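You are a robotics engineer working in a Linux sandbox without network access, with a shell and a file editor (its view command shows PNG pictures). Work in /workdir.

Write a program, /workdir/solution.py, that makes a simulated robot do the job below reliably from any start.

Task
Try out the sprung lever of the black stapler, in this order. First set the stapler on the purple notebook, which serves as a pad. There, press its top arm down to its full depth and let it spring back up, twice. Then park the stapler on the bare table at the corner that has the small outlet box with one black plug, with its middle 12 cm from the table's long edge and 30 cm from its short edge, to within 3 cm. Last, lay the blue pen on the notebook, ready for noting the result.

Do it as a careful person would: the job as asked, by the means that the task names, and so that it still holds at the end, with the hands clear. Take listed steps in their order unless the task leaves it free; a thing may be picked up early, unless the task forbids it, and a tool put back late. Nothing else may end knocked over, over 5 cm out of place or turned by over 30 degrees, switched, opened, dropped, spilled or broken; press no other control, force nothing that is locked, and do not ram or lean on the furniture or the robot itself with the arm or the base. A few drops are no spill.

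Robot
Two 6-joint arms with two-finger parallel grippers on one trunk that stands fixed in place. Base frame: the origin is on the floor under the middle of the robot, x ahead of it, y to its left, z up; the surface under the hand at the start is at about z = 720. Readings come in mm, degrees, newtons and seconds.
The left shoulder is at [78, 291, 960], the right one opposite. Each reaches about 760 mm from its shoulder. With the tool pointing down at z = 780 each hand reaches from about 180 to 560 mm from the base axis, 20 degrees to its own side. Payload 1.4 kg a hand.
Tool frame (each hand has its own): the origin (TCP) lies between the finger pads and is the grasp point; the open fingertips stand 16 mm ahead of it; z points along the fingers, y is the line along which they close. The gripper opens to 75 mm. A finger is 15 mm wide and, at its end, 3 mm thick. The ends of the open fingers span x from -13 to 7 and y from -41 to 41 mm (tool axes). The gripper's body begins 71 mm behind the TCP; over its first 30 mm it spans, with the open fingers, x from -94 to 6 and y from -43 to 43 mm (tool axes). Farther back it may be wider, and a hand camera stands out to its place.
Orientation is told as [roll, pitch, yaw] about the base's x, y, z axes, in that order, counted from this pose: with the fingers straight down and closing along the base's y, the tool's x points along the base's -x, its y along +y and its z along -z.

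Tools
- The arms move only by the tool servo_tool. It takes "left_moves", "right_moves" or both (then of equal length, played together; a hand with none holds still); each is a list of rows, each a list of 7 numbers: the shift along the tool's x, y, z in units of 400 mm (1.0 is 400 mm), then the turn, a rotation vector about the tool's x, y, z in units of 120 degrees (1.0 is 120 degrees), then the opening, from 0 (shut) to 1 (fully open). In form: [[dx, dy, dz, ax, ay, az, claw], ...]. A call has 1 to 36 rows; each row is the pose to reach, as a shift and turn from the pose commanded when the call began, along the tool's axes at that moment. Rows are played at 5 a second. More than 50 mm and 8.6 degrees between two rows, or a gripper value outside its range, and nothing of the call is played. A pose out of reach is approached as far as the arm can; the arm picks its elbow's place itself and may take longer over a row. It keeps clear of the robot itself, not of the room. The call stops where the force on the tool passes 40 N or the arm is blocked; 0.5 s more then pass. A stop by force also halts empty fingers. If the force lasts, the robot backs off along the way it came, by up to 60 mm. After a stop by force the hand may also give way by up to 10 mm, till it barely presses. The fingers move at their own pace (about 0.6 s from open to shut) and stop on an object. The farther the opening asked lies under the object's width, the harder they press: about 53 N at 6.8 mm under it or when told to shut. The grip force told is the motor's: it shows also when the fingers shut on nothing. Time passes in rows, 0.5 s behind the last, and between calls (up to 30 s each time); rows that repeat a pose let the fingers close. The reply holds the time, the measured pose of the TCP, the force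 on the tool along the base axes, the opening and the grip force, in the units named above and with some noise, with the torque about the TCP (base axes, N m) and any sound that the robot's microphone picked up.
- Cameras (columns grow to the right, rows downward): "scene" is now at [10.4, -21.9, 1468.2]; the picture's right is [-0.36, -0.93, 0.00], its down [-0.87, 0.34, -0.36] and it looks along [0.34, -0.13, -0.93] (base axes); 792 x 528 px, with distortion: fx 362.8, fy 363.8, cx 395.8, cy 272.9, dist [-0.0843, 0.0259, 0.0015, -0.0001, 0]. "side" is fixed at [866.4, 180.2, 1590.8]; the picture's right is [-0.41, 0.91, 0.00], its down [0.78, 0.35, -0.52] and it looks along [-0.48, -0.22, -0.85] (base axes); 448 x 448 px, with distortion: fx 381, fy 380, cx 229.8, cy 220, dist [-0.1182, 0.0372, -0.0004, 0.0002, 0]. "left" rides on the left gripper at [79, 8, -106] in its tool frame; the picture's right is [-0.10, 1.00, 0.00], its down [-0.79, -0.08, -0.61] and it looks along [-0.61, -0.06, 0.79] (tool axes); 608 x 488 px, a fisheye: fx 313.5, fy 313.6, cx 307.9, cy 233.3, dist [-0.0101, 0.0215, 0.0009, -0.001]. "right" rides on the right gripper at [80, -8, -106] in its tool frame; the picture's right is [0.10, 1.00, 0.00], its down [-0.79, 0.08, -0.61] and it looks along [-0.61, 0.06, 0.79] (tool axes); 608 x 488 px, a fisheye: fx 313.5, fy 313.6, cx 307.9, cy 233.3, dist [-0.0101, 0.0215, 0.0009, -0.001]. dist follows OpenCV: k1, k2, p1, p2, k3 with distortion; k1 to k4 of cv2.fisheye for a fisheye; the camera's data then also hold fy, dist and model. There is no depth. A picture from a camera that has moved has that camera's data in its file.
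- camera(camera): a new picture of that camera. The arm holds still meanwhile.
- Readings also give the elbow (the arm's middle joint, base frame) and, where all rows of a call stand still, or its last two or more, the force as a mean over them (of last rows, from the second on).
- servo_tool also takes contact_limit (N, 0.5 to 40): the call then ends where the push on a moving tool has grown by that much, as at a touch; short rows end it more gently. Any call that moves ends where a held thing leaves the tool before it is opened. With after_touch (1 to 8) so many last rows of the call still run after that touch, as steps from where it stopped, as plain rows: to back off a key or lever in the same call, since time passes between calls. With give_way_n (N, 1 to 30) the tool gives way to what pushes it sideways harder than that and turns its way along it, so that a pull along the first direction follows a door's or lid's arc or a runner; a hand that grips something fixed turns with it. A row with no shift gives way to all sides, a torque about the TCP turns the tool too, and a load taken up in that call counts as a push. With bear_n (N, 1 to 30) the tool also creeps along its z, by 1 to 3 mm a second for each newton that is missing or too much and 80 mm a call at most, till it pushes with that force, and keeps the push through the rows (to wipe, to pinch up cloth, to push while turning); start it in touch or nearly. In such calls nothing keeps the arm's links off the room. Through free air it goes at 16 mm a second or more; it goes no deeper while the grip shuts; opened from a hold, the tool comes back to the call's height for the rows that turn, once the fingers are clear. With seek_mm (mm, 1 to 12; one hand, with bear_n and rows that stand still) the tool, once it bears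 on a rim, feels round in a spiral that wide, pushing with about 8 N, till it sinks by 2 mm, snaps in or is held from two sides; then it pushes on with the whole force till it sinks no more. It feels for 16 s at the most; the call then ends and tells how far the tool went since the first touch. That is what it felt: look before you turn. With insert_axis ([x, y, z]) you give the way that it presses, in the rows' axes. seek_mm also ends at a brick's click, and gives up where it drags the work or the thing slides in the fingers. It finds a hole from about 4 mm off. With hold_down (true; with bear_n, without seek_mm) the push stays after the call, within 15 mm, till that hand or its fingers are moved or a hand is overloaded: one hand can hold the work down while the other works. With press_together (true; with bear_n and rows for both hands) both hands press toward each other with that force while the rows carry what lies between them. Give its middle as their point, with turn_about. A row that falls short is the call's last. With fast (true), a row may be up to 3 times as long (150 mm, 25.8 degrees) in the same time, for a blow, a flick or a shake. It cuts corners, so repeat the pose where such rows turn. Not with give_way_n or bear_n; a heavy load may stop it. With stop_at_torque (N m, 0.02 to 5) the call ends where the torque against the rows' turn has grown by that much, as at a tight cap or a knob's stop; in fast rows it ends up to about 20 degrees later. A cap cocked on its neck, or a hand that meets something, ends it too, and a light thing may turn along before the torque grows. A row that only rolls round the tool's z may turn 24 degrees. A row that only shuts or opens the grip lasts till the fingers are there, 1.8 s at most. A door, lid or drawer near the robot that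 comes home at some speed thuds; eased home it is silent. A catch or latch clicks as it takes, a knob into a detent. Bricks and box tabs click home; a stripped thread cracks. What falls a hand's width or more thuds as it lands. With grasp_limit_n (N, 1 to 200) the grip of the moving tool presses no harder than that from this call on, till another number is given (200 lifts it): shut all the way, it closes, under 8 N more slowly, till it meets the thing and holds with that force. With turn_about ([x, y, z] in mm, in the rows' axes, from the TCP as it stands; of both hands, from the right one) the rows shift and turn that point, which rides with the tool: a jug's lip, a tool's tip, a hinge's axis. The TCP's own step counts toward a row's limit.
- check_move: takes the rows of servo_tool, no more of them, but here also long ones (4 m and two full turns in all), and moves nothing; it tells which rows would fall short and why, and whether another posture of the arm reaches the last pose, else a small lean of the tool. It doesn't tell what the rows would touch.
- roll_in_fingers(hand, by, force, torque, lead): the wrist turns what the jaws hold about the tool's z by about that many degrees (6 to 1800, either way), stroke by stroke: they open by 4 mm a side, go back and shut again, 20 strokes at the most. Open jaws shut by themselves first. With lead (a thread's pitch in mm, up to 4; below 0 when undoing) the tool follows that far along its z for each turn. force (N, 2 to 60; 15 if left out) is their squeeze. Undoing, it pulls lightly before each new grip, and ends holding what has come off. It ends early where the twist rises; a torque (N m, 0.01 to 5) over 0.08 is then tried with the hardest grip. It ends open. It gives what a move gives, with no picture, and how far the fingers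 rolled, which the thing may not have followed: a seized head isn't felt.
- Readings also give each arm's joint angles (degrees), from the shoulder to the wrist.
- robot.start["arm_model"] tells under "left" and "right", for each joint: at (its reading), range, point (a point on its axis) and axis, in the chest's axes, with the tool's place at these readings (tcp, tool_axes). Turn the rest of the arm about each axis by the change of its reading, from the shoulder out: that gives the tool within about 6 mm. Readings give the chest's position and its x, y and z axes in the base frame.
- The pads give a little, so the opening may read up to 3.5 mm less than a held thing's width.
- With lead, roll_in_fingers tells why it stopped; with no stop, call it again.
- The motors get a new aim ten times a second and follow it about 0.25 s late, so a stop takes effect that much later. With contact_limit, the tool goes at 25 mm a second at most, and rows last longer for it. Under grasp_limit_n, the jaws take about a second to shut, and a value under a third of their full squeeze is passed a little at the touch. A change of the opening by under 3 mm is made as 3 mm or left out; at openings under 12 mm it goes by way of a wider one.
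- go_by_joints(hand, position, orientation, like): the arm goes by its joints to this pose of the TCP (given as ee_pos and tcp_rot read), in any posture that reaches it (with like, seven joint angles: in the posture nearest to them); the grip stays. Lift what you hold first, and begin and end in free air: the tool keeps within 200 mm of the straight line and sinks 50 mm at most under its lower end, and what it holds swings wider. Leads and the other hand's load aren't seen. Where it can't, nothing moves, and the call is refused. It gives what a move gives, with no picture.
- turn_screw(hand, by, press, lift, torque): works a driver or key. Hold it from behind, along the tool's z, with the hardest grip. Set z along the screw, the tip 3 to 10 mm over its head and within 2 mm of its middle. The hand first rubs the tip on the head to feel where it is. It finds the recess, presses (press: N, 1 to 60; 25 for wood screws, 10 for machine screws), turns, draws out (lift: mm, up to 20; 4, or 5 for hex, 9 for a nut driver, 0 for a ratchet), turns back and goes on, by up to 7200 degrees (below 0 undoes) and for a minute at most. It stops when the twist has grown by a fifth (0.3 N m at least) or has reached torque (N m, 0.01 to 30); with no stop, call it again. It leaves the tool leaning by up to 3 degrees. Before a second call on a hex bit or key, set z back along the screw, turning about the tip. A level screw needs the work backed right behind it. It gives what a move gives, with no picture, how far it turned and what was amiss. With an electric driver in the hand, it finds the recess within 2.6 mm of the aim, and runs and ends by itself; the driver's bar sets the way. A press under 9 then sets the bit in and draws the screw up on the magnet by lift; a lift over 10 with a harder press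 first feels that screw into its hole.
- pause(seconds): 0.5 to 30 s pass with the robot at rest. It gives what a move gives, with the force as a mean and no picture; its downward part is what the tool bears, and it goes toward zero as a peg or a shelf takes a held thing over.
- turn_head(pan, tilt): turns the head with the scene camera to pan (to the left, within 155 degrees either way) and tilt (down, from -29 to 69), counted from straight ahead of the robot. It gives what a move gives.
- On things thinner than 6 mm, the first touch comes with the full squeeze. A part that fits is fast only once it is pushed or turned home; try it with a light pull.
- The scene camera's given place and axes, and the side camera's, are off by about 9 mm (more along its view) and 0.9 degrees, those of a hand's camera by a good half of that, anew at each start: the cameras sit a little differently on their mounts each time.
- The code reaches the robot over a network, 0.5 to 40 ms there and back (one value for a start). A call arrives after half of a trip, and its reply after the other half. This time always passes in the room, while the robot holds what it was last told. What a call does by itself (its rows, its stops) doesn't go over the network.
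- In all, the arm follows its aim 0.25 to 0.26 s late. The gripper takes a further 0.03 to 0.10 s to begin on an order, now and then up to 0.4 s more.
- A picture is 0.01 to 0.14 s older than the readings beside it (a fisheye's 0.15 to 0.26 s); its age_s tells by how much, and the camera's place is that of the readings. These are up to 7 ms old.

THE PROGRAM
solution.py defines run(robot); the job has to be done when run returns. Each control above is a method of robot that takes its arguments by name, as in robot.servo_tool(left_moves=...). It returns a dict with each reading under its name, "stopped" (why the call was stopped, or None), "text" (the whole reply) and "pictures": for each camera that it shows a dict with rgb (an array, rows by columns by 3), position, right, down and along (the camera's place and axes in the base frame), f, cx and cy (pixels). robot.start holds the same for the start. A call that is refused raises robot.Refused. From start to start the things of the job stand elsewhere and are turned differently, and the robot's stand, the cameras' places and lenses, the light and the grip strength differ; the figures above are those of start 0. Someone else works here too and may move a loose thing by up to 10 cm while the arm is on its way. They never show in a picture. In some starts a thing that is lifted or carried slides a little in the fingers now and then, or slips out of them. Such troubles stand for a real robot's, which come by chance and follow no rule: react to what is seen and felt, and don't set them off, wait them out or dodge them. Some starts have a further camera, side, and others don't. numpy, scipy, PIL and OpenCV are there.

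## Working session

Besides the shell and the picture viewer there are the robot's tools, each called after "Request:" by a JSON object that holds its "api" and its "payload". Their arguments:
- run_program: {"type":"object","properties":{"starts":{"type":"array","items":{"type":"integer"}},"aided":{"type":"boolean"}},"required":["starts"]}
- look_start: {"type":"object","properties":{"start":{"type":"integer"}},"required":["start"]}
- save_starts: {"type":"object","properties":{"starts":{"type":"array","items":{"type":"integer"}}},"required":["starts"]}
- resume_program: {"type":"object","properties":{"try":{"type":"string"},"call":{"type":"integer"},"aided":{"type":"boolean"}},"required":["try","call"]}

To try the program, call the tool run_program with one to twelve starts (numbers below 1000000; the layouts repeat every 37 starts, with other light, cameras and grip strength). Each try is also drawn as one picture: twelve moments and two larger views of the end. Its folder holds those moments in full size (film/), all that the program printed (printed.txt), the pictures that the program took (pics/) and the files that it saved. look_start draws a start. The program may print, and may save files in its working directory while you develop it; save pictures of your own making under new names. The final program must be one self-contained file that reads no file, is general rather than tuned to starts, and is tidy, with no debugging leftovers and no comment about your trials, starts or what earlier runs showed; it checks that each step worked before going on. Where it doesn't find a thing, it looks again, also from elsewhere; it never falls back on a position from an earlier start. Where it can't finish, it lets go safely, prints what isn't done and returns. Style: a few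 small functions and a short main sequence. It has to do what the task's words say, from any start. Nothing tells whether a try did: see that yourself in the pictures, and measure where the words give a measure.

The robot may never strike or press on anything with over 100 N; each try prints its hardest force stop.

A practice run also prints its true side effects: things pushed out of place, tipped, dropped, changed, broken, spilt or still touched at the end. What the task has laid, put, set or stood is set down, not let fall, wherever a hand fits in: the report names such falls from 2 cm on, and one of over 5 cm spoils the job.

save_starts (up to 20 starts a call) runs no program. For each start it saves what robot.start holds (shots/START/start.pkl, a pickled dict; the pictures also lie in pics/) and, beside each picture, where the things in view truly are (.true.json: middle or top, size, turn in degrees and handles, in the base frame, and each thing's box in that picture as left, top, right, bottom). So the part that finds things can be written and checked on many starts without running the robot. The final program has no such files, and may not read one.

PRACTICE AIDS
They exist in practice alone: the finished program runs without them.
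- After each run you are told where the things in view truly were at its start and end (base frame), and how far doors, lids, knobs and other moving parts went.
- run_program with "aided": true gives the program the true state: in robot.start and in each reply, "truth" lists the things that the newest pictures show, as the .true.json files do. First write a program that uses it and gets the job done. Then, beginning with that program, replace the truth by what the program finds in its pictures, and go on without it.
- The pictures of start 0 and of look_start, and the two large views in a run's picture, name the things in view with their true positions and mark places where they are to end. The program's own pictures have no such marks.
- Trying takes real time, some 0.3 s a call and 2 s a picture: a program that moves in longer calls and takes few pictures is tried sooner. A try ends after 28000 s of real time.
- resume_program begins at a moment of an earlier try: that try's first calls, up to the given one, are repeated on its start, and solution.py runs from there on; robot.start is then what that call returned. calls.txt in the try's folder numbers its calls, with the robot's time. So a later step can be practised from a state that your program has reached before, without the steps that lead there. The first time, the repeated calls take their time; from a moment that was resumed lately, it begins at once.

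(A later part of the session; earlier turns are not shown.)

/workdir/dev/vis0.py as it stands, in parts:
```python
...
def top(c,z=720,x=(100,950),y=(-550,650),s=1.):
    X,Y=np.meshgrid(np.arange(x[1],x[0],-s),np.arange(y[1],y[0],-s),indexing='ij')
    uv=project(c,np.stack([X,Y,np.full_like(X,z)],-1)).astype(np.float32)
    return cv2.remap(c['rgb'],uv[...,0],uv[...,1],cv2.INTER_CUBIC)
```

```bash
cd /workdir/dev; cat p2_plan.py p4_task.py aided_eyes.py
```

```text
# ---------------------------------------------------------------- planning

OPENING = {"stapler": 60, "pen": 40}
GRIP_HEIGHT = {"stapler": 36, "pen": 17}     # of the TCP over what the thing lies on
ROBOT_PLATE = (Place(np.array([30.0, 0, 815]), 0.0), (260, 820, 80))
TABLE_TOP = (Place(np.array([0.0, 0, TABLE - 100]), 0.0), (4000, 4000, 100))


class Grip(NamedTuple):
    """How a hand meets a thing: its turn from the thing's heading, its lean, and where along it."""
    turn: float
    pitch: float
    roll: float
    along: float


def hand_pose(place, grip, height):
    """TCP place and tool axes for a grip (or for arrays of grips or of places)."""
    p = place.at + np.asarray(grip.along)[..., None] * heading(place.yaw) + height * UP
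    R = attitude(place.yaw + grip.turn, grip.pitch, grip.roll)
    return np.broadcast_to(p, R.shape[:-1]), R


def lookout(p, R):
    """Where the hand's camera sees the whole of a thing that is to be gripped at p."""
    back = np.cross(UP, R[..., 1])
    return p + 70 * UP + 65 * back / np.linalg.norm(back, axis=-1, keepdims=True)


def hand_balls(opening):
    """Balls (x, y, z, radius in tool axes) that cover the camera, wrist, body and fingers."""
    balls = [(80, 0, -110, 19), (40, 0, -110, 10), (-44, 0, -130, 35), (-44, 0, -175, 40), (-44, 0, -240, 45)]
    for s in (-1, 1):
        y = opening / 2
        balls += [(-5, 32 * s, -85, 15), (-82, 32 * s, -85, 15), (-6, (y + 16) * s, -52, 13),
                  (-55, (y + 12) * s, -55, 14), (-8, (y + 7) * s, -22, 9), (-3, (y + 2) * s, 6, 5)]
    return np.array(balls, float)


def clearance(points, radii, boxes):
    """Least distance from each row of balls to the boxes."""
    gaps = []
    for place, size in boxes:
        outside = np.abs(in_frame(place, points) - [0, 0, size[2] / 2]) - np.array(size) / 2
        gaps.append((np.linalg.norm(np.maximum(outside, 0), axis=-1) - radii).min(-1))
    return np.min(gaps, 0)


def strain(arm, p, R, boxes, opening):
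    """Cost of poses: high near a joint's end or an obstacle, infinite beyond."""
    q, ok = arm.inverse(p, R)
    slack = np.minimum(q - arm.limits[:, 0], arm.limits[:, 1] - q)
    balls = hand_balls(opening)
    points = p[:, None] + balls[:, :3] @ np.swapaxes(R, 1, 2)
    room = clearance(points, balls[:, 3], [ROBOT_PLATE, *boxes])
    above = clearance(points[:, :5], balls[:5, 3], [TABLE_TOP])
    cost = 6 * np.exp(-slack / 12).sum(1) + 8 * np.exp(-room / 8) + 4 * np.exp(-above / 12)
    return np.where(ok & (slack.min(1) > 3) & (room > 0) & (above > 0), cost, np.inf)


def grip_choices(name):
    """Grips worth trying on a thing, and how much worse each is than the ideal one."""
    if name == "stapler":
        skews, rolls, alongs = (0, -10, 10, -20, 20), (0, -8, 8), (-30, -18, -5, 8)
    else:
        skews, rolls, alongs = (0, -12, 12, -24, 24, -36, 36), (0, -8, 8, -16, 16, -24, 24), (-36, -18, 0, 18, 36)
    side, skew, pitch, roll, along = np.array(
        list(product((0, 180), skews, (10, 18, 25, 31, 36, 41, 46), rolls, alongs)), float).T
    cost = (skew / 16) ** 2 + (roll / 9) ** 2 + ((pitch - 22) / 16) ** 2 + (along / 24) ** 2
    if name == "stapler":
        cost += np.abs(skew) / 4 + np.abs(roll) / 2 + side / 360
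    return Grip(side + skew, pitch, roll, along), cost


def carried(grip):
    """The grip once the shutting fingers have squared the thing up."""
    return grip._replace(turn=180 * np.round(grip.turn / 180), roll=0.0)


def route(start, end, lift):
    """Places of a thing on its way, `lift` over the table."""
    share = np.linspace(0, 1, int(apart(start.at, end.at) / 30) + 3)
    at = start.at + share[:, None] * (end.at - start.at)
    at[:, 2] = TABLE + lift
    return Place(at, start.yaw + share * wrap(end.yaw - start.yaw))


def outline(name, place, inset=0):
    """Points round a thing's underside (for one place or for arrays of them)."""
    length, width = SIZE[name][0] / 2 - inset, SIZE[name][1] / 2 - inset
    local = np.array(list(product(np.linspace(-length, length, 7), (-width, width))))
    axes = np.stack([heading(place.yaw), heading(place.yaw + 90)], -2)
    return place.at[..., None, :] + local @ axes


def least_lift(arm, name, start, end, grip, boxes):
    """The lowest height at which the thing and the hand pass everything, or None."""
    for lift in (30, 50, 80, 110):
        way = route(start, end, lift)
        if clearance(outline(name, way), 0, [TABLE_TOP, *boxes]).min() > 14:
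            poses = hand_pose(way, grip._replace(roll=np.linspace(grip.roll, 0, len(way.yaw))), GRIP_HEIGHT[name])
            if np.isfinite(strain(arm, *poses, boxes, SIZE[name][1])).all():
                return lift
    return None


class Plan(NamedTuple):
    arm: Arm
    grip: Grip
    end: Place
    lift: float


def plan_transfer(arms, name, start, spots, spot_cost, boxes):
    """The easiest hand, grip and spot with which to take a thing from `start` to one of `spots`."""
    grips, grip_cost = grip_choices(name)
    options = []
    for arm in arms:
        p, R = hand_pose(start, grips, GRIP_HEIGHT[name])
        cost = grip_cost + strain(arm, p, R, boxes, OPENING[name])
        landings = {}
        for i in np.argsort(cost)[:250]:
            grip = Grip(*(field[i] for field in grips))
            if np.isfinite(cost[i]) and carried(grip) not in landings:
                landing = spot_cost + strain(arm, *hand_pose(spots, carried(grip), GRIP_HEIGHT[name]),
                                             boxes, OPENING[name])
                landing += np.abs(wrap(spots.yaw - start.yaw)) / 90
                landings[carried(grip)] = landing
                options += [(cost[i] + landing[k], arm, grip, k) for k in np.argsort(landing)[:3]]
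    for cost, arm, grip, k in sorted(options, key=lambda option: option[0])[:40]:
        end = Place(spots.at[k], spots.yaw[k])
        squared = Place(start.at, start.yaw + grip.turn - carried(grip).turn)
        lift = np.isfinite(cost) and least_lift(arm, name, squared, end, carried(grip)._replace(roll=grip.roll), boxes)
        if lift:
            return Plan(arm, grip, end, lift)
    return None


def spots_round(middle, offsets):
    """Places at every heading, at `middle` and at these distances from it; and those distances."""
    shifts = np.array([d * heading(a) for d in offsets for a in np.arange(0, 360, 45 if d else 360)])
    yaws = np.arange(-180.0, 180, 12)
    shifts = np.repeat(shifts, len(yaws), 0)
    return Place(middle + shifts, np.resize(yaws, len(shifts))), np.linalg.norm(shifts, axis=1)


def overhang(name, spots, corner):
    """How far a thing at these spots stays inside the table's two edges (negative: beyond)."""
    return -np.minimum(*np.moveaxis(table_coordinates(corner, outline(name, spots)), -1, 0)).min(-1)


def table_coordinates(corner, points):
    """Distances of points from the short and from the long edge."""
    return (points - corner.at) @ np.array([corner.along, corner.inward]).T


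class Corner(NamedTuple):
    """The table's corner, with the directions along its long edge and into the table."""
    at: np.ndarray
    along: np.ndarray
    inward: np.ndarray

    def parking(self):
        return self.at + PARK_FROM_SHORT_EDGE * self.along + PARK_FROM_LONG_EDGE * self.inward


def only_finite(spots, cost, most=70):
    best = [k for k in np.argsort(cost)[:most] if np.isfinite(cost[k])]
    return Place(spots.at[best], spots.yaw[best]), cost[best]


def spots_on_notebook(name, notebook, corner):
    """Places well on the notebook and over the table, and their costs."""
    spots, off = spots_round(notebook.at + SIZE["notebook"][2] * UP, (0, 22))
    local = np.abs(in_frame(notebook, outline(name, spots)))[..., :2]
    margin = (np.array(SIZE["notebook"][:2]) / 2 - local).min((1, 2))
    cost = off / 20 + 3 * np.exp(-margin / 10) + 3 * np.exp(overhang(name, spots, corner) / 15)
    return only_finite(spots, np.where(margin > -12, cost, np.inf), 150)


def spots_at(name, middle, corner, boxes, offsets=(0,)):
    """Places on the bare table at or near `middle`, clear of the boxes, and their costs."""
    spots, off = spots_round(middle, offsets)
    room = clearance(outline(name, spots), 0, boxes)
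    askew = np.abs(heading(spots.yaw) @ corner.inward)
    cost = off / 4 + askew + 6 * np.exp(-room / 25) + 3 * np.exp(overhang(name, spots, corner) / 15)
    return only_finite(spots, np.where(room > 8, cost, np.inf), 150)


# ---------------------------------------------------------------- the job

PRESS_AHEAD, PRESS_TRAVEL, PRESS_FORCE = 38, 15, 17
PITCH_OF_TIP = np.array([7.0, 0, 16])      # the fingertip's leading corner, in tool axes


def tip_drop(R):
    """How far the fingertips reach under the TCP."""
    return -min(R[2] @ PITCH_OF_TIP, R[2] @ [-8, 0, 16])


def boxes_but(scene, name, shift=0):
    return [(Place(place.at + shift, place.yaw), SIZE[other]) for other, place in scene.items() if other != name]


def reach_out(arm, p, R, opening):
    """From aside to a pose near the table, coming down from above."""
    high, ok = arm.inverse((p + 60 * UP)[None], R[None])
    if not ok[0]:
        raise Trouble("no way to the thing")
    arm.opening = opening
    arm.swing(np.r_[high[0, 0], ASIDE[1:]], high[0])
    arm.move(p, R, within=6)


def withdraw(arm):
    """Lift the hand clear of the things and swing it aside."""
    if np.abs(arm.q - ASIDE).max() < 5:
        return
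    if arm.p[2] < TABLE + 130:
        arm.glide(arm.p + 60 * UP, arm.R)
        arm.glide(np.r_[lookout(arm.p, arm.R)[:2], TABLE + 180], arm.R, pace=30)
    arm.opening = FULL_OPENING
    arm.swing(np.r_[arm.q[0], ASIDE[1:]], ASIDE)


def look_closely(eyes, arm, name, expected, shift, turn):
    """Where the hand's camera sees the thing; trouble if that is not about where it was."""
    seen = eyes.from_hand(arm, name, expected)
    if seen is None or apart(seen.at, expected.at) > shift or abs(wrap(seen.yaw - expected.yaw, 180)) > turn:
        raise Trouble(f"the {name} is no longer where it was")
    return seen


def pick_up(eyes, arm, name, place, grip):
    """Home in on the thing and grip it. Returns its place as the hand found it."""
    reach_out(arm, lookout(*hand_pose(place, grip, GRIP_HEIGHT[name])), hand_pose(place, grip, 0)[1], FULL_OPENING)
    place = look_closely(eyes, arm, name, place, 50, 15)
    p, R = hand_pose(place, grip, SIZE[name][2] + 32)
    arm.move(p, R)
    place = look_closely(eyes, arm, name, place, 25, 8)
    arm.opening = OPENING[name]
    arm.move(*hand_pose(place, grip, SIZE[name][2] + 30))
    p, R = hand_pose(place, grip, GRIP_HEIGHT[name])
    if name == "pen":
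        arm.sink(p - 14 * UP, R, force=5, give=7)
    elif arm.sink(p, R, force=7, give=14, step=7):
        raise Trouble("the fingers came down on something")
    eyes.from_hand(arm, name, place)
    arm.fingers(0)
    if abs(arm.gap - SIZE[name][1] + 2) > 5:
        arm.fingers(OPENING[name])
        raise Trouble(f"the fingers did not close on the {name}")
    arm.holding = True
    return place


def carry(arm, name, start, end, grip, lift, height):
    """Take the held thing along its route, a short leg at a time."""
    p, R = hand_pose(route(start, end, lift), grip, height)
    arm.move(np.r_[arm.p[:2], p[0, 2]], arm.R, within=5, pace=10)
    for k in range(2, len(p) - 1, 2):
        arm.glide(p[k], R[k])
    arm.move(p[-1], R[-1], within=4)


def put_down(arm, name, end, grip, height):
    """Lower the thing till it rests, without leaning on it, and let go."""
    p, R = hand_pose(end, grip, height)
    arm.move(p + 14 * UP, R, pace=10)
    arm.sink(p - (2 if name == "stapler" else 10) * UP, R, force=3.5, give=8 if name == "stapler" else 5, step=2)
    arm.holding = False
    arm.fingers(OPENING[name] if name == "stapler" else 28)


def transfer(eyes, arms, name, scene, spots):
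    """Take a thing to one of the spots."""
    plan = plan_transfer(arms, name, scene[name], *spots, boxes_but(scene, name))
    if plan is None:
        raise Trouble(f"no way found to move the {name}")
    arm, grip = plan.arm, carried(plan.grip)
    start = pick_up(eyes, arm, name, scene[name], plan.grip)
    height = arm.p[2] - start.at[2]
    end = Place(plan.end.at + (start.at - scene[name].at) * [1, 1, 0], plan.end.yaw)
    carry(arm, name, Place(start.at, start.yaw + plan.grip.turn - grip.turn), end, grip, plan.lift, height)
    eyes.from_hand(arm, name, end)
    eyes.notebook_moved(scene["notebook"])
    put_down(arm, name, end, grip, height)


def press_once(eyes, arms, scene):
    """Press the stapler's arm to its stop and let it rise again."""
    place = scene["stapler"]
    grips = Grip(*np.array(list(product((0, 180, -30, 30, 150, 210), (10, 18, 25, 32, 40), [0], [PRESS_AHEAD])), float).T)
    awkward = ((grips.pitch - 18) / 12) ** 2 + np.abs(wrap(grips.turn, 180)) / 10 + np.abs(wrap(grips.turn)) / 180
    p, R = hand_pose(place, grips, SIZE["stapler"][2])
    costs = [awkward + strain(arm, p, R, [], 0) + strain(arm, lookout(p - 20 * UP, R), R, [], FULL_OPENING) for arm in arms]
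    hand, k = np.unravel_index(np.argmin(costs), np.shape(costs))
    if not np.isfinite(costs[hand][k]):
        raise Trouble("the stapler's arm is out of reach")
    arm, grip = arms[hand], Grip(*(field[k] for field in grips))
    reach_out(arm, lookout(*hand_pose(place, grip._replace(along=10), GRIP_HEIGHT["stapler"])), R[k], FULL_OPENING)
    place = look_closely(eyes, arm, "stapler", place, 50, 15)
    top = SIZE["stapler"][2] + tip_drop(R[k])
    arm.move(*hand_pose(place, grip._replace(along=10), top + 14))
    place = look_closely(eyes, arm, "stapler", place, 25, 8)
    arm.opening = 0
    arm.move(*hand_pose(place, grip, top + 12), within=2)
    stop, R = hand_pose(place, grip, top - PRESS_TRAVEL)
    firm = arm.sink(stop - 14 * UP, R, force=PRESS_FORCE, give=70, step=3)
    eyes.from_hand(arm, "stapler", place)
    depth_missed = arm.p[2] - stop[2]
    arm.move(stop + 32 * UP, R, within=5, pace=8)
    if not firm or depth_missed > 9:
        raise Trouble("the press did not reach the arm's stop")


def run(robot):
    arms = [Arm(robot, "left"), Arm(robot, "right")]
    eyes = Eyes(robot)

    def survey():
        for arm in arms:
            withdraw(arm)
        return eyes.survey()

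    def attempt(step):
        for _ in range(3):
            try:
                return step(*survey())
            except Trouble as trouble:
                print("TROUBLE", trouble)

    attempt(lambda scene, corner: transfer(eyes, arms, "stapler", scene, spots_on_notebook("stapler", scene["notebook"], corner)))
    attempt(lambda scene, corner: press_once(eyes, arms, scene))
    attempt(lambda scene, corner: press_once(eyes, arms, scene))
    attempt(lambda scene, corner: transfer(eyes, arms, "stapler", scene, spots_at("stapler", corner.parking(), corner, boxes_but(scene, "stapler"), (0, 10))))
    attempt(lambda scene, corner: transfer(eyes, arms, "pen", scene, spots_on_notebook("pen", scene["notebook"], corner)))
    survey()
import pickle
np.set_printoptions(precision=1,suppress=True,linewidth=160)
LOG=open('log.txt','w'); PICS=[]; KNOWN={}
def log(*a): print(*a,file=LOG,flush=True)
def note(r):
    t=r.get('truth')
    for x in ((t['things'] if isinstance(t,dict) else t) or []) if t else []: KNOWN[x['name']]=x
def true_place(n):
    x=KNOWN[n]; return Place(np.array([*x['centre'][:2],x['centre'][2]-{'stapler':16,'notebook':6,'pen':5}[n]],float),x['yaw']+{'stapler':180,'notebook':90,'pen':0}[n])
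def keep(kind,r,cam,**kw):
    note(r); PICS.append(dict(kind=kind,cam=r['pictures'][cam],known={k:v for k,v in KNOWN.items() if k in ('stapler','stapler arm','pen','notebook','table front edge','speed knob')},**kw))
    log('PIC',len(PICS)-1,kind,*[(KNOWN[n]['centre'],KNOWN[n]['yaw'],KNOWN[n]['tilt']) for n in ('stapler','notebook','pen') if n in KNOWN],KNOWN.get('stapler arm',{}).get('now'))
    pickle.dump(PICS[-1],open(f'pic{len(PICS)-1:02d}.pkl','wb'))
class Eyes:
    def __init__(s,robot):
        s.robot=robot; note(robot.start); robot.turn_head(pan=0,tilt=58); s.corner=None
    def survey(s):
        keep('survey',s.robot.camera(camera='scene'),'scene')
        if s.corner is None:
            y=KNOWN['motor test rig']['yaw']+180; u=heading(y); n=heading(y+90)
            C=np.array([*KNOWN['motor test rig']['centre'][:2],720])+369.5*u+301.4*n; s.corner=Corner(C,-u,-n)
        return {n:true_place(n) for n in SIZE},s.corner
    def from_hand(s,arm,name,exp):
        keep('hand '+name,s.robot.camera(camera=arm.name),arm.name,p=arm.p,R=arm.R,gap=arm.gap,arm=arm.name,q=arm.q,exp=tuple(exp),holding=arm.holding)
        return true_place(name)
    def notebook_moved(s,nb): keep('carrying',s.robot.camera(camera='scene'),'scene')
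_send=Arm.send
def send(s,rows):
    import sys
    who=[f.f_code.co_name for f in (sys._getframe(k) for k in range(1,5))]
    try: _send(s,rows)
    finally: log(' ',s.name[0],'/'.join(w for w in who if w not in('play','glide')),len(rows),s.p,'Fz',s.push,'gap',s.gap)
Arm.send=send
```

```bash
cd /workdir/dev; cat common.py vis0.py t_plan.py lg.py; nproc; free -g; python3 -c "import cv2,scipy,numpy;print(cv2.__version__,scipy.__version__,numpy.__version__)"
```

```text
import pickle,json,glob,numpy as np
from scipy.spatial.transform import Rotation as Rot
def start(i): return pickle.load(open(f'/workdir/shots/{i}/start.pkl','rb'))
def truth(i):
    d={}
    for f in glob.glob(f'/workdir/shots/{i}/pics/*.true.json'):
        for t in json.load(open(f))['things']: d[t['name']]=t
    return d
def table(i):
    d=truth(i)
    yaw=np.radians(d['stapler']['yaw']+180); u=np.array([np.cos(yaw),np.sin(yaw)]); n=np.array([-u[1],u[0]])
    if 'table front edge' in d: c=np.array(d['table front edge']['top'][:2])
    else:
        c=np.array(d['speed knob']['centre'][:2])-541.7*u+164*n
    return c+850*u+125*n,u,n
import numpy as np, cv2
def project(c,P):
    P=np.asarray(P,float); d=P-c['position']
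    x,y,z=d@c['right'],d@c['down'],d@c['along']; k=c['dist']
    if c['model']=='fisheye':
        r=np.hypot(x,y)+1e-9; t=np.arctan2(r,z); t2=t*t
        s=t*(1+t2*(k[0]+t2*(k[1]+t2*(k[2]+t2*k[3]))))/r; u,v=x*s,y*s
    else:
        z=np.maximum(z,1e-3); x,y=x/z,y/z; r2=np.minimum(x*x+y*y,3); s=1+r2*(k[0]+r2*(k[1]+r2*k[4]))
        u=x*s+2*k[2]*x*y+k[3]*(r2+2*x*x); v=y*s+k[2]*(r2+2*y*y)+2*k[3]*x*y
    return np.stack([c['cx']+c['f']*u,c['cy']+c['fy']*v],-1)
def top(c,z=720,x=(100,950),y=(-550,650),s=1.):
    X,Y=np.meshgrid(np.arange(x[1],x[0],-s),np.arange(y[1],y[0],-s),indexing='ij')
    uv=project(c,np.stack([X,Y,np.full_like(X,z)],-1)).astype(np.float32)
    return cv2.remap(c['rgb'],uv[...,0],uv[...,1],cv2.INTER_CUBIC)
import sys,time,types
from common import start,truth,table
exec(open('p0_head.py').read()+open('p1_arm.py').read()+open('p2_plan.py').read())
np.set_printoptions(precision=0,suppress=True,linewidth=160)
def world(i):
    d=truth(i);C,u,n=table(i)
    W={k:Place(np.array([*d[k]['centre'][:2],720.]),d[k]['yaw']+o) for k,o in (('stapler',180),('notebook',90),('pen',0))}
    return W,Corner(np.r_[C,720],-np.r_[u,0],-np.r_[n,0])
def show(p,W,name):
    if p is None: return 'NONE'
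    q=p.arm.inverse(*[a[None] for a in hand_pose(W[name],p.grip,GRIP_HEIGHT[name])])[0][0]
    return f"{p.arm.name[0]} {np.array(p.grip)} e{q[2]:.0f} y{p.end.yaw:.0f} l{p.lift}"
if __name__=='__main__':
  for i in range(27):
    rb=types.SimpleNamespace(start=start(i)); arms=[Arm(rb,'left'),Arm(rb,'right')]
    W,co=world(i); t=time.time()
    bx=lambda n:[(W[k],SIZE[k]) for k in W if k!=n]
    a=plan_transfer(arms,'stapler',W['stapler'],*spots_on_notebook('stapler',W['notebook'],co),bx('stapler')); s=show(a,W,'stapler')
    if a: W['stapler']=a.end
    b=plan_transfer(arms,'stapler',W['stapler'],*spots_at('stapler',co.parking(),co,bx('stapler'),(0,10)),bx('stapler')); s+=' | '+show(b,W,'stapler')
    if b: W['stapler']=b.end
    c=plan_transfer(arms,'pen',W['pen'],*spots_on_notebook('pen',W['notebook'],co),bx('pen')); s+=' | '+show(c,W,'pen')
    print(i,s,f'{time.time()-t:.1f}s')
import sys,re
L=open(f'/workdir/runs/{sys.argv[1]}/log.txt').read().split('\n'); a,b=int(sys.argv[2]),int(sys.argv[3]); n=-1; out=[]; last=None
for l in L:
    if l.startswith('PIC'): n=int(l.split()[1])
    if not a<=n<b or not l: continue
    m=re.match(r'\s+(\w) send/(\S+) (\d+) \[(.*)\] Fz (\S+) gap (\S+)',l)
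    if m:
        w=m[2].split('/')[0]; w='wd' if 'withdraw' in m[2] else w; p=[round(float(v)) for v in m[4].split()]
        t=f"({p[0]},{p[1]},{p[2]} F{float(m[5]):.0f}"+(f" g{m[6]})" if last is None or abs(float(m[6])-last[1])>.4 else ')')
        if last and last[0]==w and out[-1][0]==' ': out[-1]+=t
        else: out.append(f' {m[1]} {w} '+t)
        last=(w,float(m[6]))
    else: out.append(l.replace('.0','').replace(', ',','))
print('\n'.join(out))
2
               total        used        free      shared  buff/cache   available
Mem:               3           0           3           0           0           3
Swap:              0           0           0
4.12.0 1.16.1 2.3.5
```

```bash
cd /workdir/dev; ls ../runs/009_start0 ../runs/010_start4 ../runs/010_start23; cat > ds.py <<'E'
import pickle,glob,numpy as np
def load(pattern='/workdir/runs/*/pic[0-9]*.pkl'):
    out=[]
    for f in sorted(glob.glob(pattern)):
        d=pickle.load(open(f,'rb')); d['file']=f.replace('/workdir/runs/',''); out.append(d)
    return out
E
python3 - <<'E'
from ds import *
D=load()
from collections import Counter
print(Counter((d['file'].split('/')[0],d['kind']) for d in D))
d=D[1]; print({k:v for k,v in d.items() if k!='cam'}); print({k:v for k,v in d['cam'].items() if k!='rgb'})
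E
```

```text
../runs/009_start0:
calls.txt
film
film.png
log.txt
pic00.pkl
pic01.pkl
pic02.pkl
pic03.pkl
pic04.pkl
pic05.pkl
pic06.pkl
pic07.pkl
pic08.pkl
pic09.pkl
pic10.pkl
pic11.pkl
pic12.pkl
pic13.pkl
pic14.pkl
pic15.pkl
pic16.pkl
pic17.pkl
pic18.pkl
pic19.pkl
pic20.pkl
pic21.pkl
pic22.pkl
pic23.pkl
pic24.pkl
pic25.pkl
pic26.pkl
pic27.pkl
pic28.pkl
pic29.pkl
pics
printed.txt
solution.py

../runs/010_start23:
calls.txt
film
film.png
log.txt
pic00.pkl
pic01.pkl
pic02.pkl
pic03.pkl
pic04.pkl
pic05.pkl
pic06.pkl
pic07.pkl
pic08.pkl
pic09.pkl
pic10.pkl
pic11.pkl
pic12.pkl
pic13.pkl
pic14.pkl
pic15.pkl
pic16.pkl
pic17.pkl
pic18.pkl
pic19.pkl
pic20.pkl
pic21.pkl
pic22.pkl
pic23.pkl
pic24.pkl
pic25.pkl
pic26.pkl
pic27.pkl
pic28.pkl
pic29.pkl
pic30.pkl
pic31.pkl
pic32.pkl
pics
printed.txt
solution.py

../runs/010_start4:
calls.txt
film
film.png
log.txt
pic00.pkl
pic01.pkl
pic02.pkl
pic03.pkl
pic04.pkl
pic05.pkl
pic06.pkl
pic07.pkl
pic08.pkl
pic09.pkl
pic10.pkl
pic11.pkl
pic12.pkl
pic13.pkl
pic14.pkl
pic15.pkl
pic16.pkl
pic17.pkl
pic18.pkl
pic19.pkl
pic20.pkl
pic21.pkl
pic22.pkl
pic23.pkl
pic24.pkl
pic25.pkl
pic26.pkl
pics
printed.txt
solution.py
Counter({('009_start0', 'hand stapler'): 16, ('010_start10', 'hand stapler'): 14, ('010_start23', 'hand stapler'): 14, ('010_start4', 'hand stapler'): 14, ('010_start6', 'hand stapler'): 14, ('010_start9', 'hand stapler'): 14, ('010_start11', 'hand stapler'): 11, ('010_start11', 'survey'): 10, ('010_start10', 'hand pen'): 9, ('010_start23', 'hand pen'): 9, ('010_start10', 'survey'): 8, ('010_start11', 'hand pen'): 8, ('010_start23', 'survey'): 8, ('009_start0', 'survey'): 7, ('010_start9', 'survey'): 7, ('010_start9', 'hand pen'): 7, ('010_start4', 'survey'): 6, ('010_start6', 'survey'): 6, ('009_start0', 'hand pen'): 4, ('010_start4',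 'hand pen'): 4, ('010_start6', 'hand pen'): 4, ('009_start0', 'carrying'): 3, ('010_start10', 'carrying'): 3, ('010_start11', 'carrying'): 3, ('010_start4', 'carrying'): 3, ('010_start6', 'carrying'): 3, ('010_start9', 'carrying'): 3, ('010_start23', 'carrying'): 2})
{'kind': 'hand stapler', 'known': {'stapler': {'name': 'stapler', 'centre': [637.0, -5.0, 736.0], 'size': [150.0, 38.0, 32.0], 'yaw': -135.0, 'tilt': 0, 'foot_top_z': [720.0, 752.0]}, 'notebook': {'name': 'notebook', 'centre': [322.0, -165.0, 726.0], 'size': [155.0, 210.0, 13.0], 'yaw': 124.0, 'tilt': 0, 'foot_top_z': [720.0, 733.0]}, 'stapler arm': {'name': 'stapler arm', 'centre': [636.0, -6.0, 761.0], 'handles': [[665.0, 23.0, 776.0]], 'moves': 'turns', 'axis': [-0.71, 0.71, 0.0], 'pivot': [595.0, -47.0, 744.0], 'now': -0.0, 'shut_open': [0.0, 9.0]}, 'table front edge': {'name': 'table front edge', 'top': [202.0, -357.0, 720.0], 'size': [1600.0, 230.0], 'yaw': -135.0}, 'pen': {'name': 'pen', 'centre': [708.0, 161.0, 725.0], 'size': [142.0, 12.0, 10.0], 'yaw': 175.0, 'tilt': 0, 'foot_top_z': [720.0, 730.0]}, 'speed knob': {'name': 'speed knob', 'centre': [701.0, -90.0, 752.0], 'handles': [[701.0, -90.0, 753.0]], 'moves': 'turns', 'axis': [0.0, 0.0, -1.0], 'pivot': [701.0, -90.0, 745.0], 'now': 0.0, 'shut_open': [0.0, 270.0]}}, 'p': array([578.3, -66.4, 827. ]), 'R': array([[-0.53818736, -0.70377609,  0.4637387 ],
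       [-0.53072482,  0.71041696,  0.4622109 ],
       [-0.65474081,  0.00263842, -0.75584886]]), 'gap': 75.0, 'arm': 'right', 'q': array([ 21.15807593,  48.80945419,  76.92134023,  15.85743479,
        74.71719971, -18.16253176]), 'exp': (array([637.,  -5., 720.]), 45.0), 'holding': False, 'file': '009_start0/pic01.pkl'}
{'position': array([ 492.3, -163.4,  855. ]), 'right': array([-0.7539,  0.6541, -0.0612]), 'down': array([0.0844, 0.1889, 0.9784]), 'along': array([ 0.6515,  0.7325, -0.1976]), 'f': 313.5, 'cx': 307.9, 'cy': 233.3, 'fy': 313.6, 'dist': array([-0.0101,  0.0215,  0.0009, -0.001 ]), 'model': 'fisheye', 'age_s': 0.183}
```

View /workdir/start0/pics/000_scene.png

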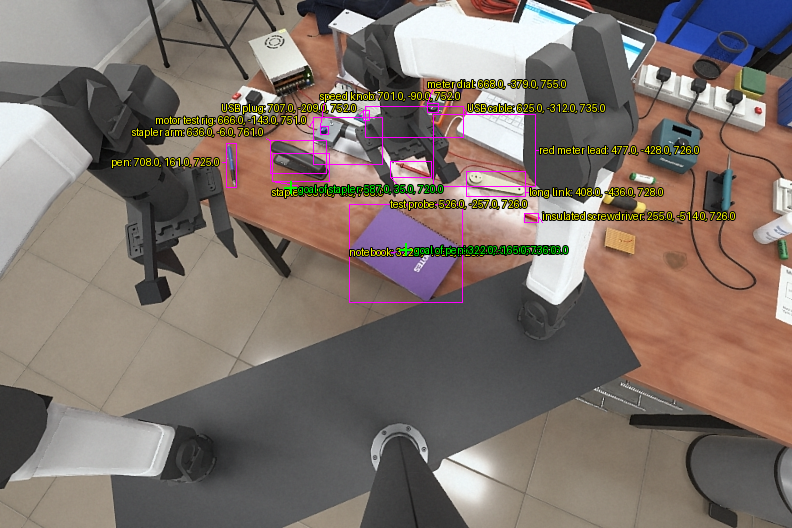

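```bash
cd /workdir/dev; mkdir -p /workdir/tmp; python3 - <<'E'
from ds import *
import cv2
from vis0 import *
D=[d for d in load() if d['kind']=='survey' and d['file'].endswith('pic00.pkl')]
ims=[top(d['cam'],x=(150,950),y=(-450,750),s=2) for d in D[:6]]
im=np.vstack([np.hstack(ims[:2]),np.hstack(ims[2:4]),np.hstack(ims[4:6])])
cv2.imwrite('/workdir/tmp/a.png',im[...,::-1]); print([d['file'] for d in D])
cv2.imwrite('/workdir/tmp/b.png',D[3]['cam']['rgb'][...,::-1])
E
```

```text
['009_start0/pic00.pkl', '010_start10/pic00.pkl', '010_start11/pic00.pkl', '010_start23/pic00.pkl', '010_start4/pic00.pkl', '010_start6/pic00.pkl', '010_start9/pic00.pkl']
```

View /workdir/tmp/a.png

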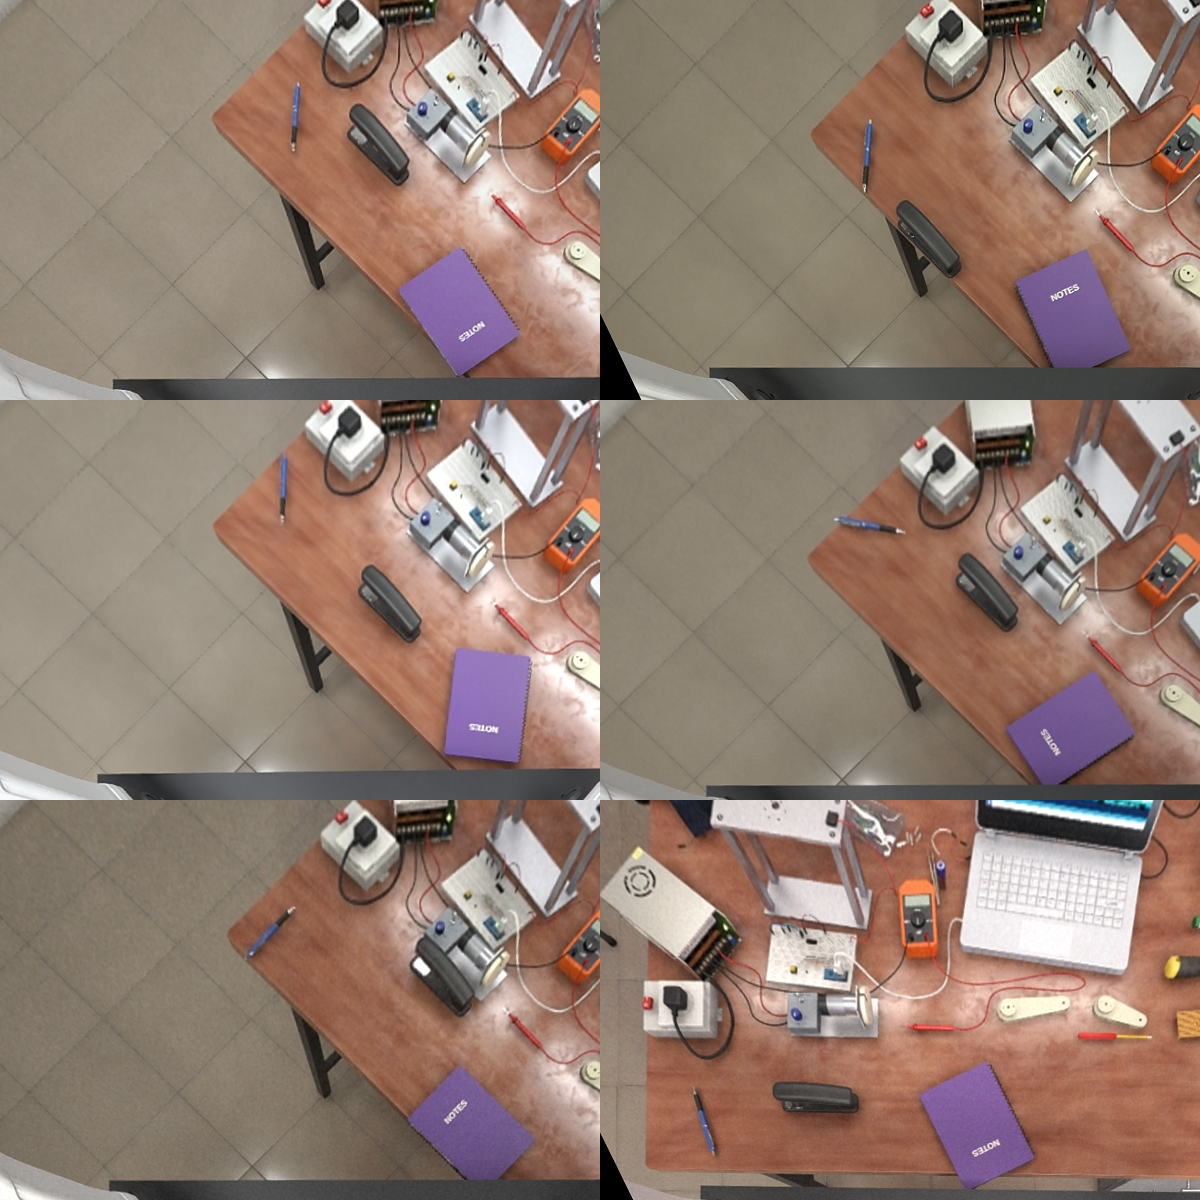

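View /workdir/tmp/b.png

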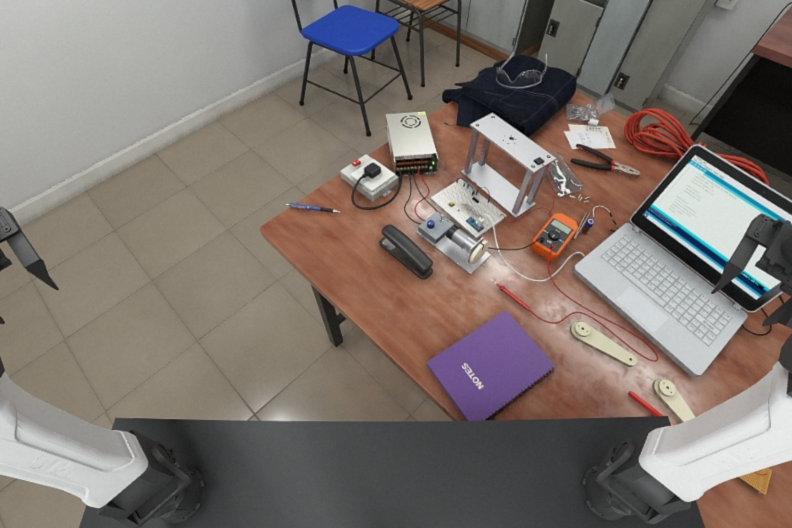

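```bash
cd /workdir/dev; python3 - <<'E'
from ds import *
import cv2
D=[d for d in load() if d['kind']=='hand stapler' and not d['holding'] and d['gap']>70]
print(len(D))
sel=D[::max(1,len(D)//12)][:12]
ims=[cv2.resize(d['cam']['rgb'][:330,50:560],None,fx=.78,fy=.78,interpolation=cv2.INTER_AREA) for d in sel]
im=np.vstack([np.hstack(ims[i:i+3]) for i in range(0,12,3)])
cv2.imwrite('/workdir/tmp/a.png',im[...,::-1]); print([d['file'] for d in sel])
D=[d for d in load() if d['kind']=='hand pen' and not d['holding'] and d['gap']>70]
print(len(D))
sel=D[::max(1,len(D)//12)][:12]
ims=[cv2.resize(d['cam']['rgb'][:330,50:560],None,fx=.78,fy=.78,interpolation=cv2.INTER_AREA) for d in sel]
im=np.vstack([np.hstack(ims[i:i+3]) for i in range(0,12,3)])
cv2.imwrite('/workdir/tmp/b.png',im[...,::-1]); print([d['file'] for d in sel])
E
```

```text
57
['009_start0/pic01.pkl', '009_start0/pic10.pkl', '009_start0/pic18.pkl', '010_start10/pic07.pkl', '010_start10/pic15.pkl', '010_start11/pic04.pkl', '010_start11/pic14.pkl', '010_start23/pic08.pkl', '010_start23/pic16.pkl', '010_start4/pic08.pkl', '010_start4/pic16.pkl', '010_start6/pic08.pkl']
26
['009_start0/pic24.pkl', '010_start10/pic21.pkl', '010_start10/pic24.pkl', '010_start10/pic30.pkl', '010_start11/pic20.pkl', '010_start11/pic26.pkl', '010_start23/pic21.pkl', '010_start23/pic25.pkl', '010_start23/pic29.pkl', '010_start4/pic21.pkl', '010_start6/pic21.pkl', '010_start9/pic21.pkl']
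```

View /workdir/tmp/a.png

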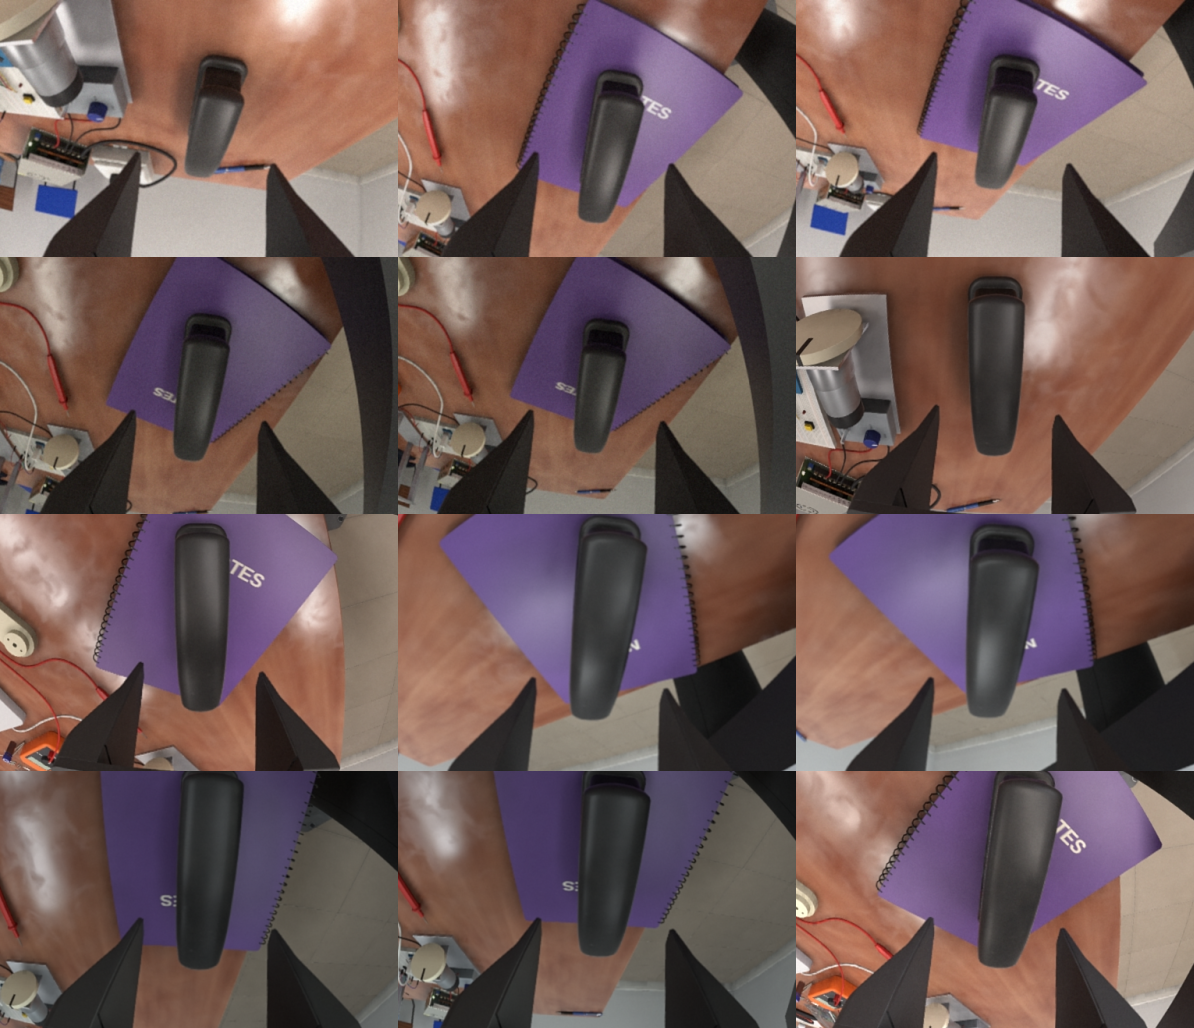

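View /workdir/tmp/b.png

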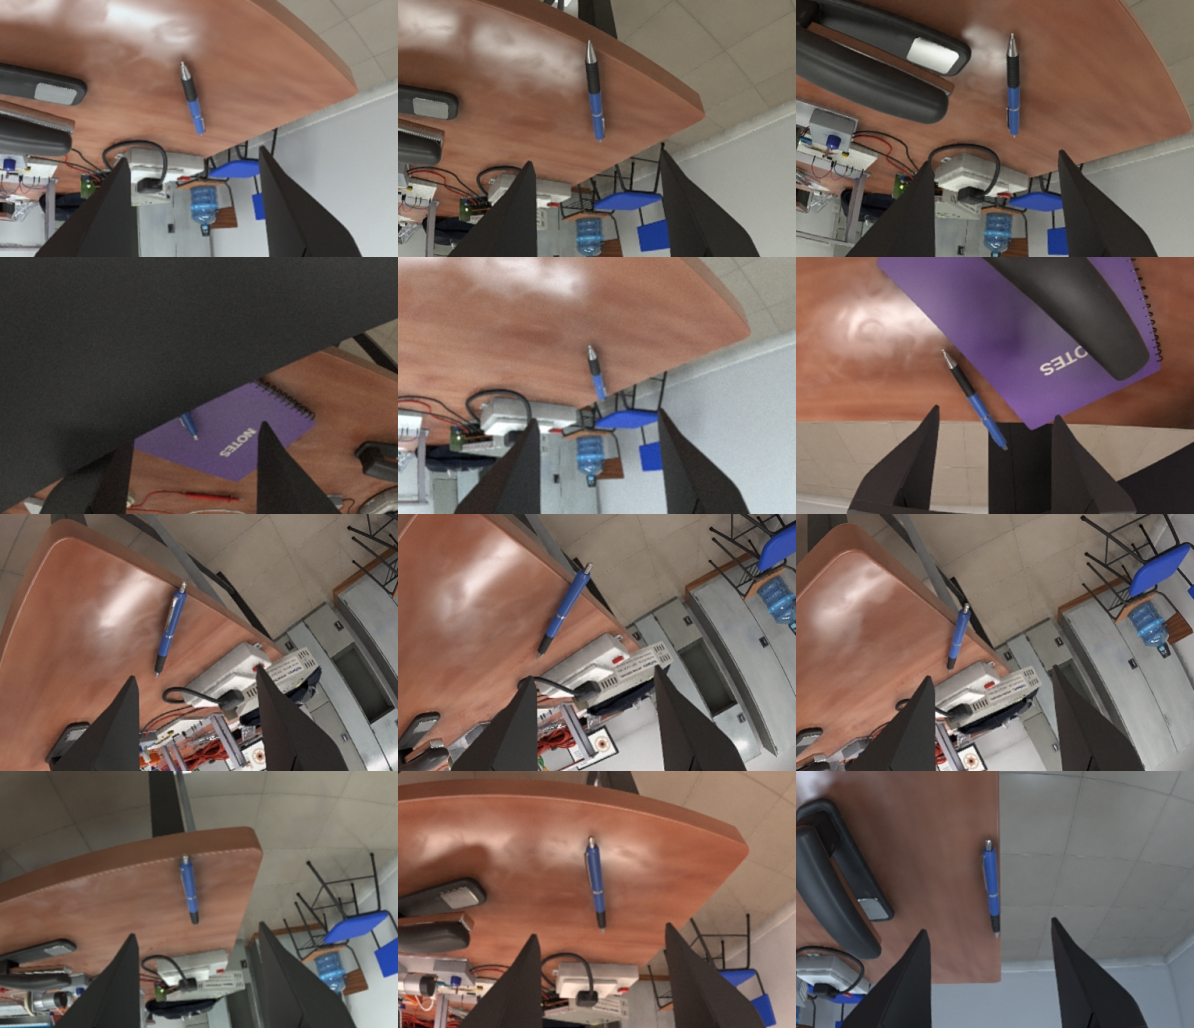

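```bash
cd /workdir/dev; python3 - <<'E'
import pickle,cv2,numpy as np
for r in ('008_start17','007_start2','006_start1','005_start0'):
    V=pickle.load(open(f'/workdir/runs/{r}/views.pkl','rb'))
    print(r,type(V),len(V))
    v=V[0] if isinstance(V,list) else V
    print(type(v), list(v.keys()) if isinstance(v,dict) else [type(x) for x in v])
E
ls /workdir/runs/008_start17/pics; sed -n 1,60p /workdir/runs/008_start17/solution.py | tail -25
```

```text
008_start17 <class 'dict'> 7
<class 'dict'> ['side_left', 'side2_left', 'pen_left', 'half_left', 'shut_left', 'other_right', 'other2_right']
007_start2 <class 'dict'> 2
<class 'dict'> ['scene', 'log']
006_start1 <class 'dict'> 17
<class 'dict'> ['high_right', 'hover_right', 'hover_scene', 'hover_side', 'down_right', 'down_side', 'shut_right', 'lift_right', 'lift_side', 'carry_right', 'carry_side', 'carry_scene', 'set_right', 'set_side', 'up_right', 'up_side', 'up_scene']
005_start0 <class 'dict'> 2
<class 'dict'> ['scene', 'scene2']
000_left.json
000_left.png
000_right.json
000_right.png
000_scene.json
000_scene.png
000_side.json
000_side.png
005_left.json
005_left.png
008_left.json
008_left.png
012_left.json
012_left.png
015_left.json
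015_left.png
017_left.json
017_left.png
022_right.json
022_right.png
025_right.json
025_right.png
                print(r['text']); s.cp,s.cR=s.p.copy(),s.R.copy(); break
        return r
    def line(s,p,R=None,step=30,hold=1,**kw):
        R=s.cR if R is None else R; p=np.array(p,float)
        w=rotvec(R@s.cR.T); n=int(max(np.linalg.norm(p-s.cp)/step,np.degrees(np.linalg.norm(w))/7))+1
        P=[(s.cp+(p-s.cp)*k/n,Rot.from_rotvec(w*k/n).as_matrix()@s.cR) for k in range(1,n+1)]
        return s.play(P+[P[-1]]*hold,**kw)
    def joints(s,q,**kw):
        n=int(np.abs(q-s.q).max()/3)+1
        P=[s.fk(s.q+(q-s.q)*k/n) for k in range(1,n+1)]
        return s.play(P+[P[-1]],**kw)
import io,contextlib
def run(robot):
    out={}
    T={t['name']:t for t in (robot.start['truth']['things'] if isinstance(robot.start['truth'],dict) else robot.start['truth'])}
    L,R=Arm(robot,'left'),Arm(robot,'right')
    def snap(n,a,cams):
        for c in cams:
            r=robot.camera(camera=c); out[n+'_'+c]=r['pictures'][c]; out[n+'_'+c]['tool']=(a.p,a.R,a.gap)
        pickle.dump(out,open('views.pkl','wb'))
    with contextlib.redirect_stdout(io.StringIO()):
        R.joints(np.array([-45,10,88,70,90,0.]))
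        s=np.array(T['stapler']['centre'],float); pen=np.array(T['pen']['centre'],float)
        A=attitude(-45,42); d=np.array([.707,-.707,0])
        L.line([*(s-d*70)[:2],880],A); L.line([*(s-d*70)[:2],790],A); snap('side',L,['left'])
```

```bash
cd /workdir/dev; python3 - <<'E'
import pickle,cv2,numpy as np
V=pickle.load(open(f'/workdir/runs/008_start17/views.pkl','rb'))
W=pickle.load(open(f'/workdir/runs/006_start1/views.pkl','rb'))
ims=[V[k]['rgb'][::-1,::-1] for k in ('side_left','side2_left','other_right','other2_right')]
im=np.vstack([np.hstack(ims[:2]),np.hstack(ims[2:])])
cv2.imwrite('/workdir/tmp/a.png',im[...,::-1])
E
```

```text
(no output)
```

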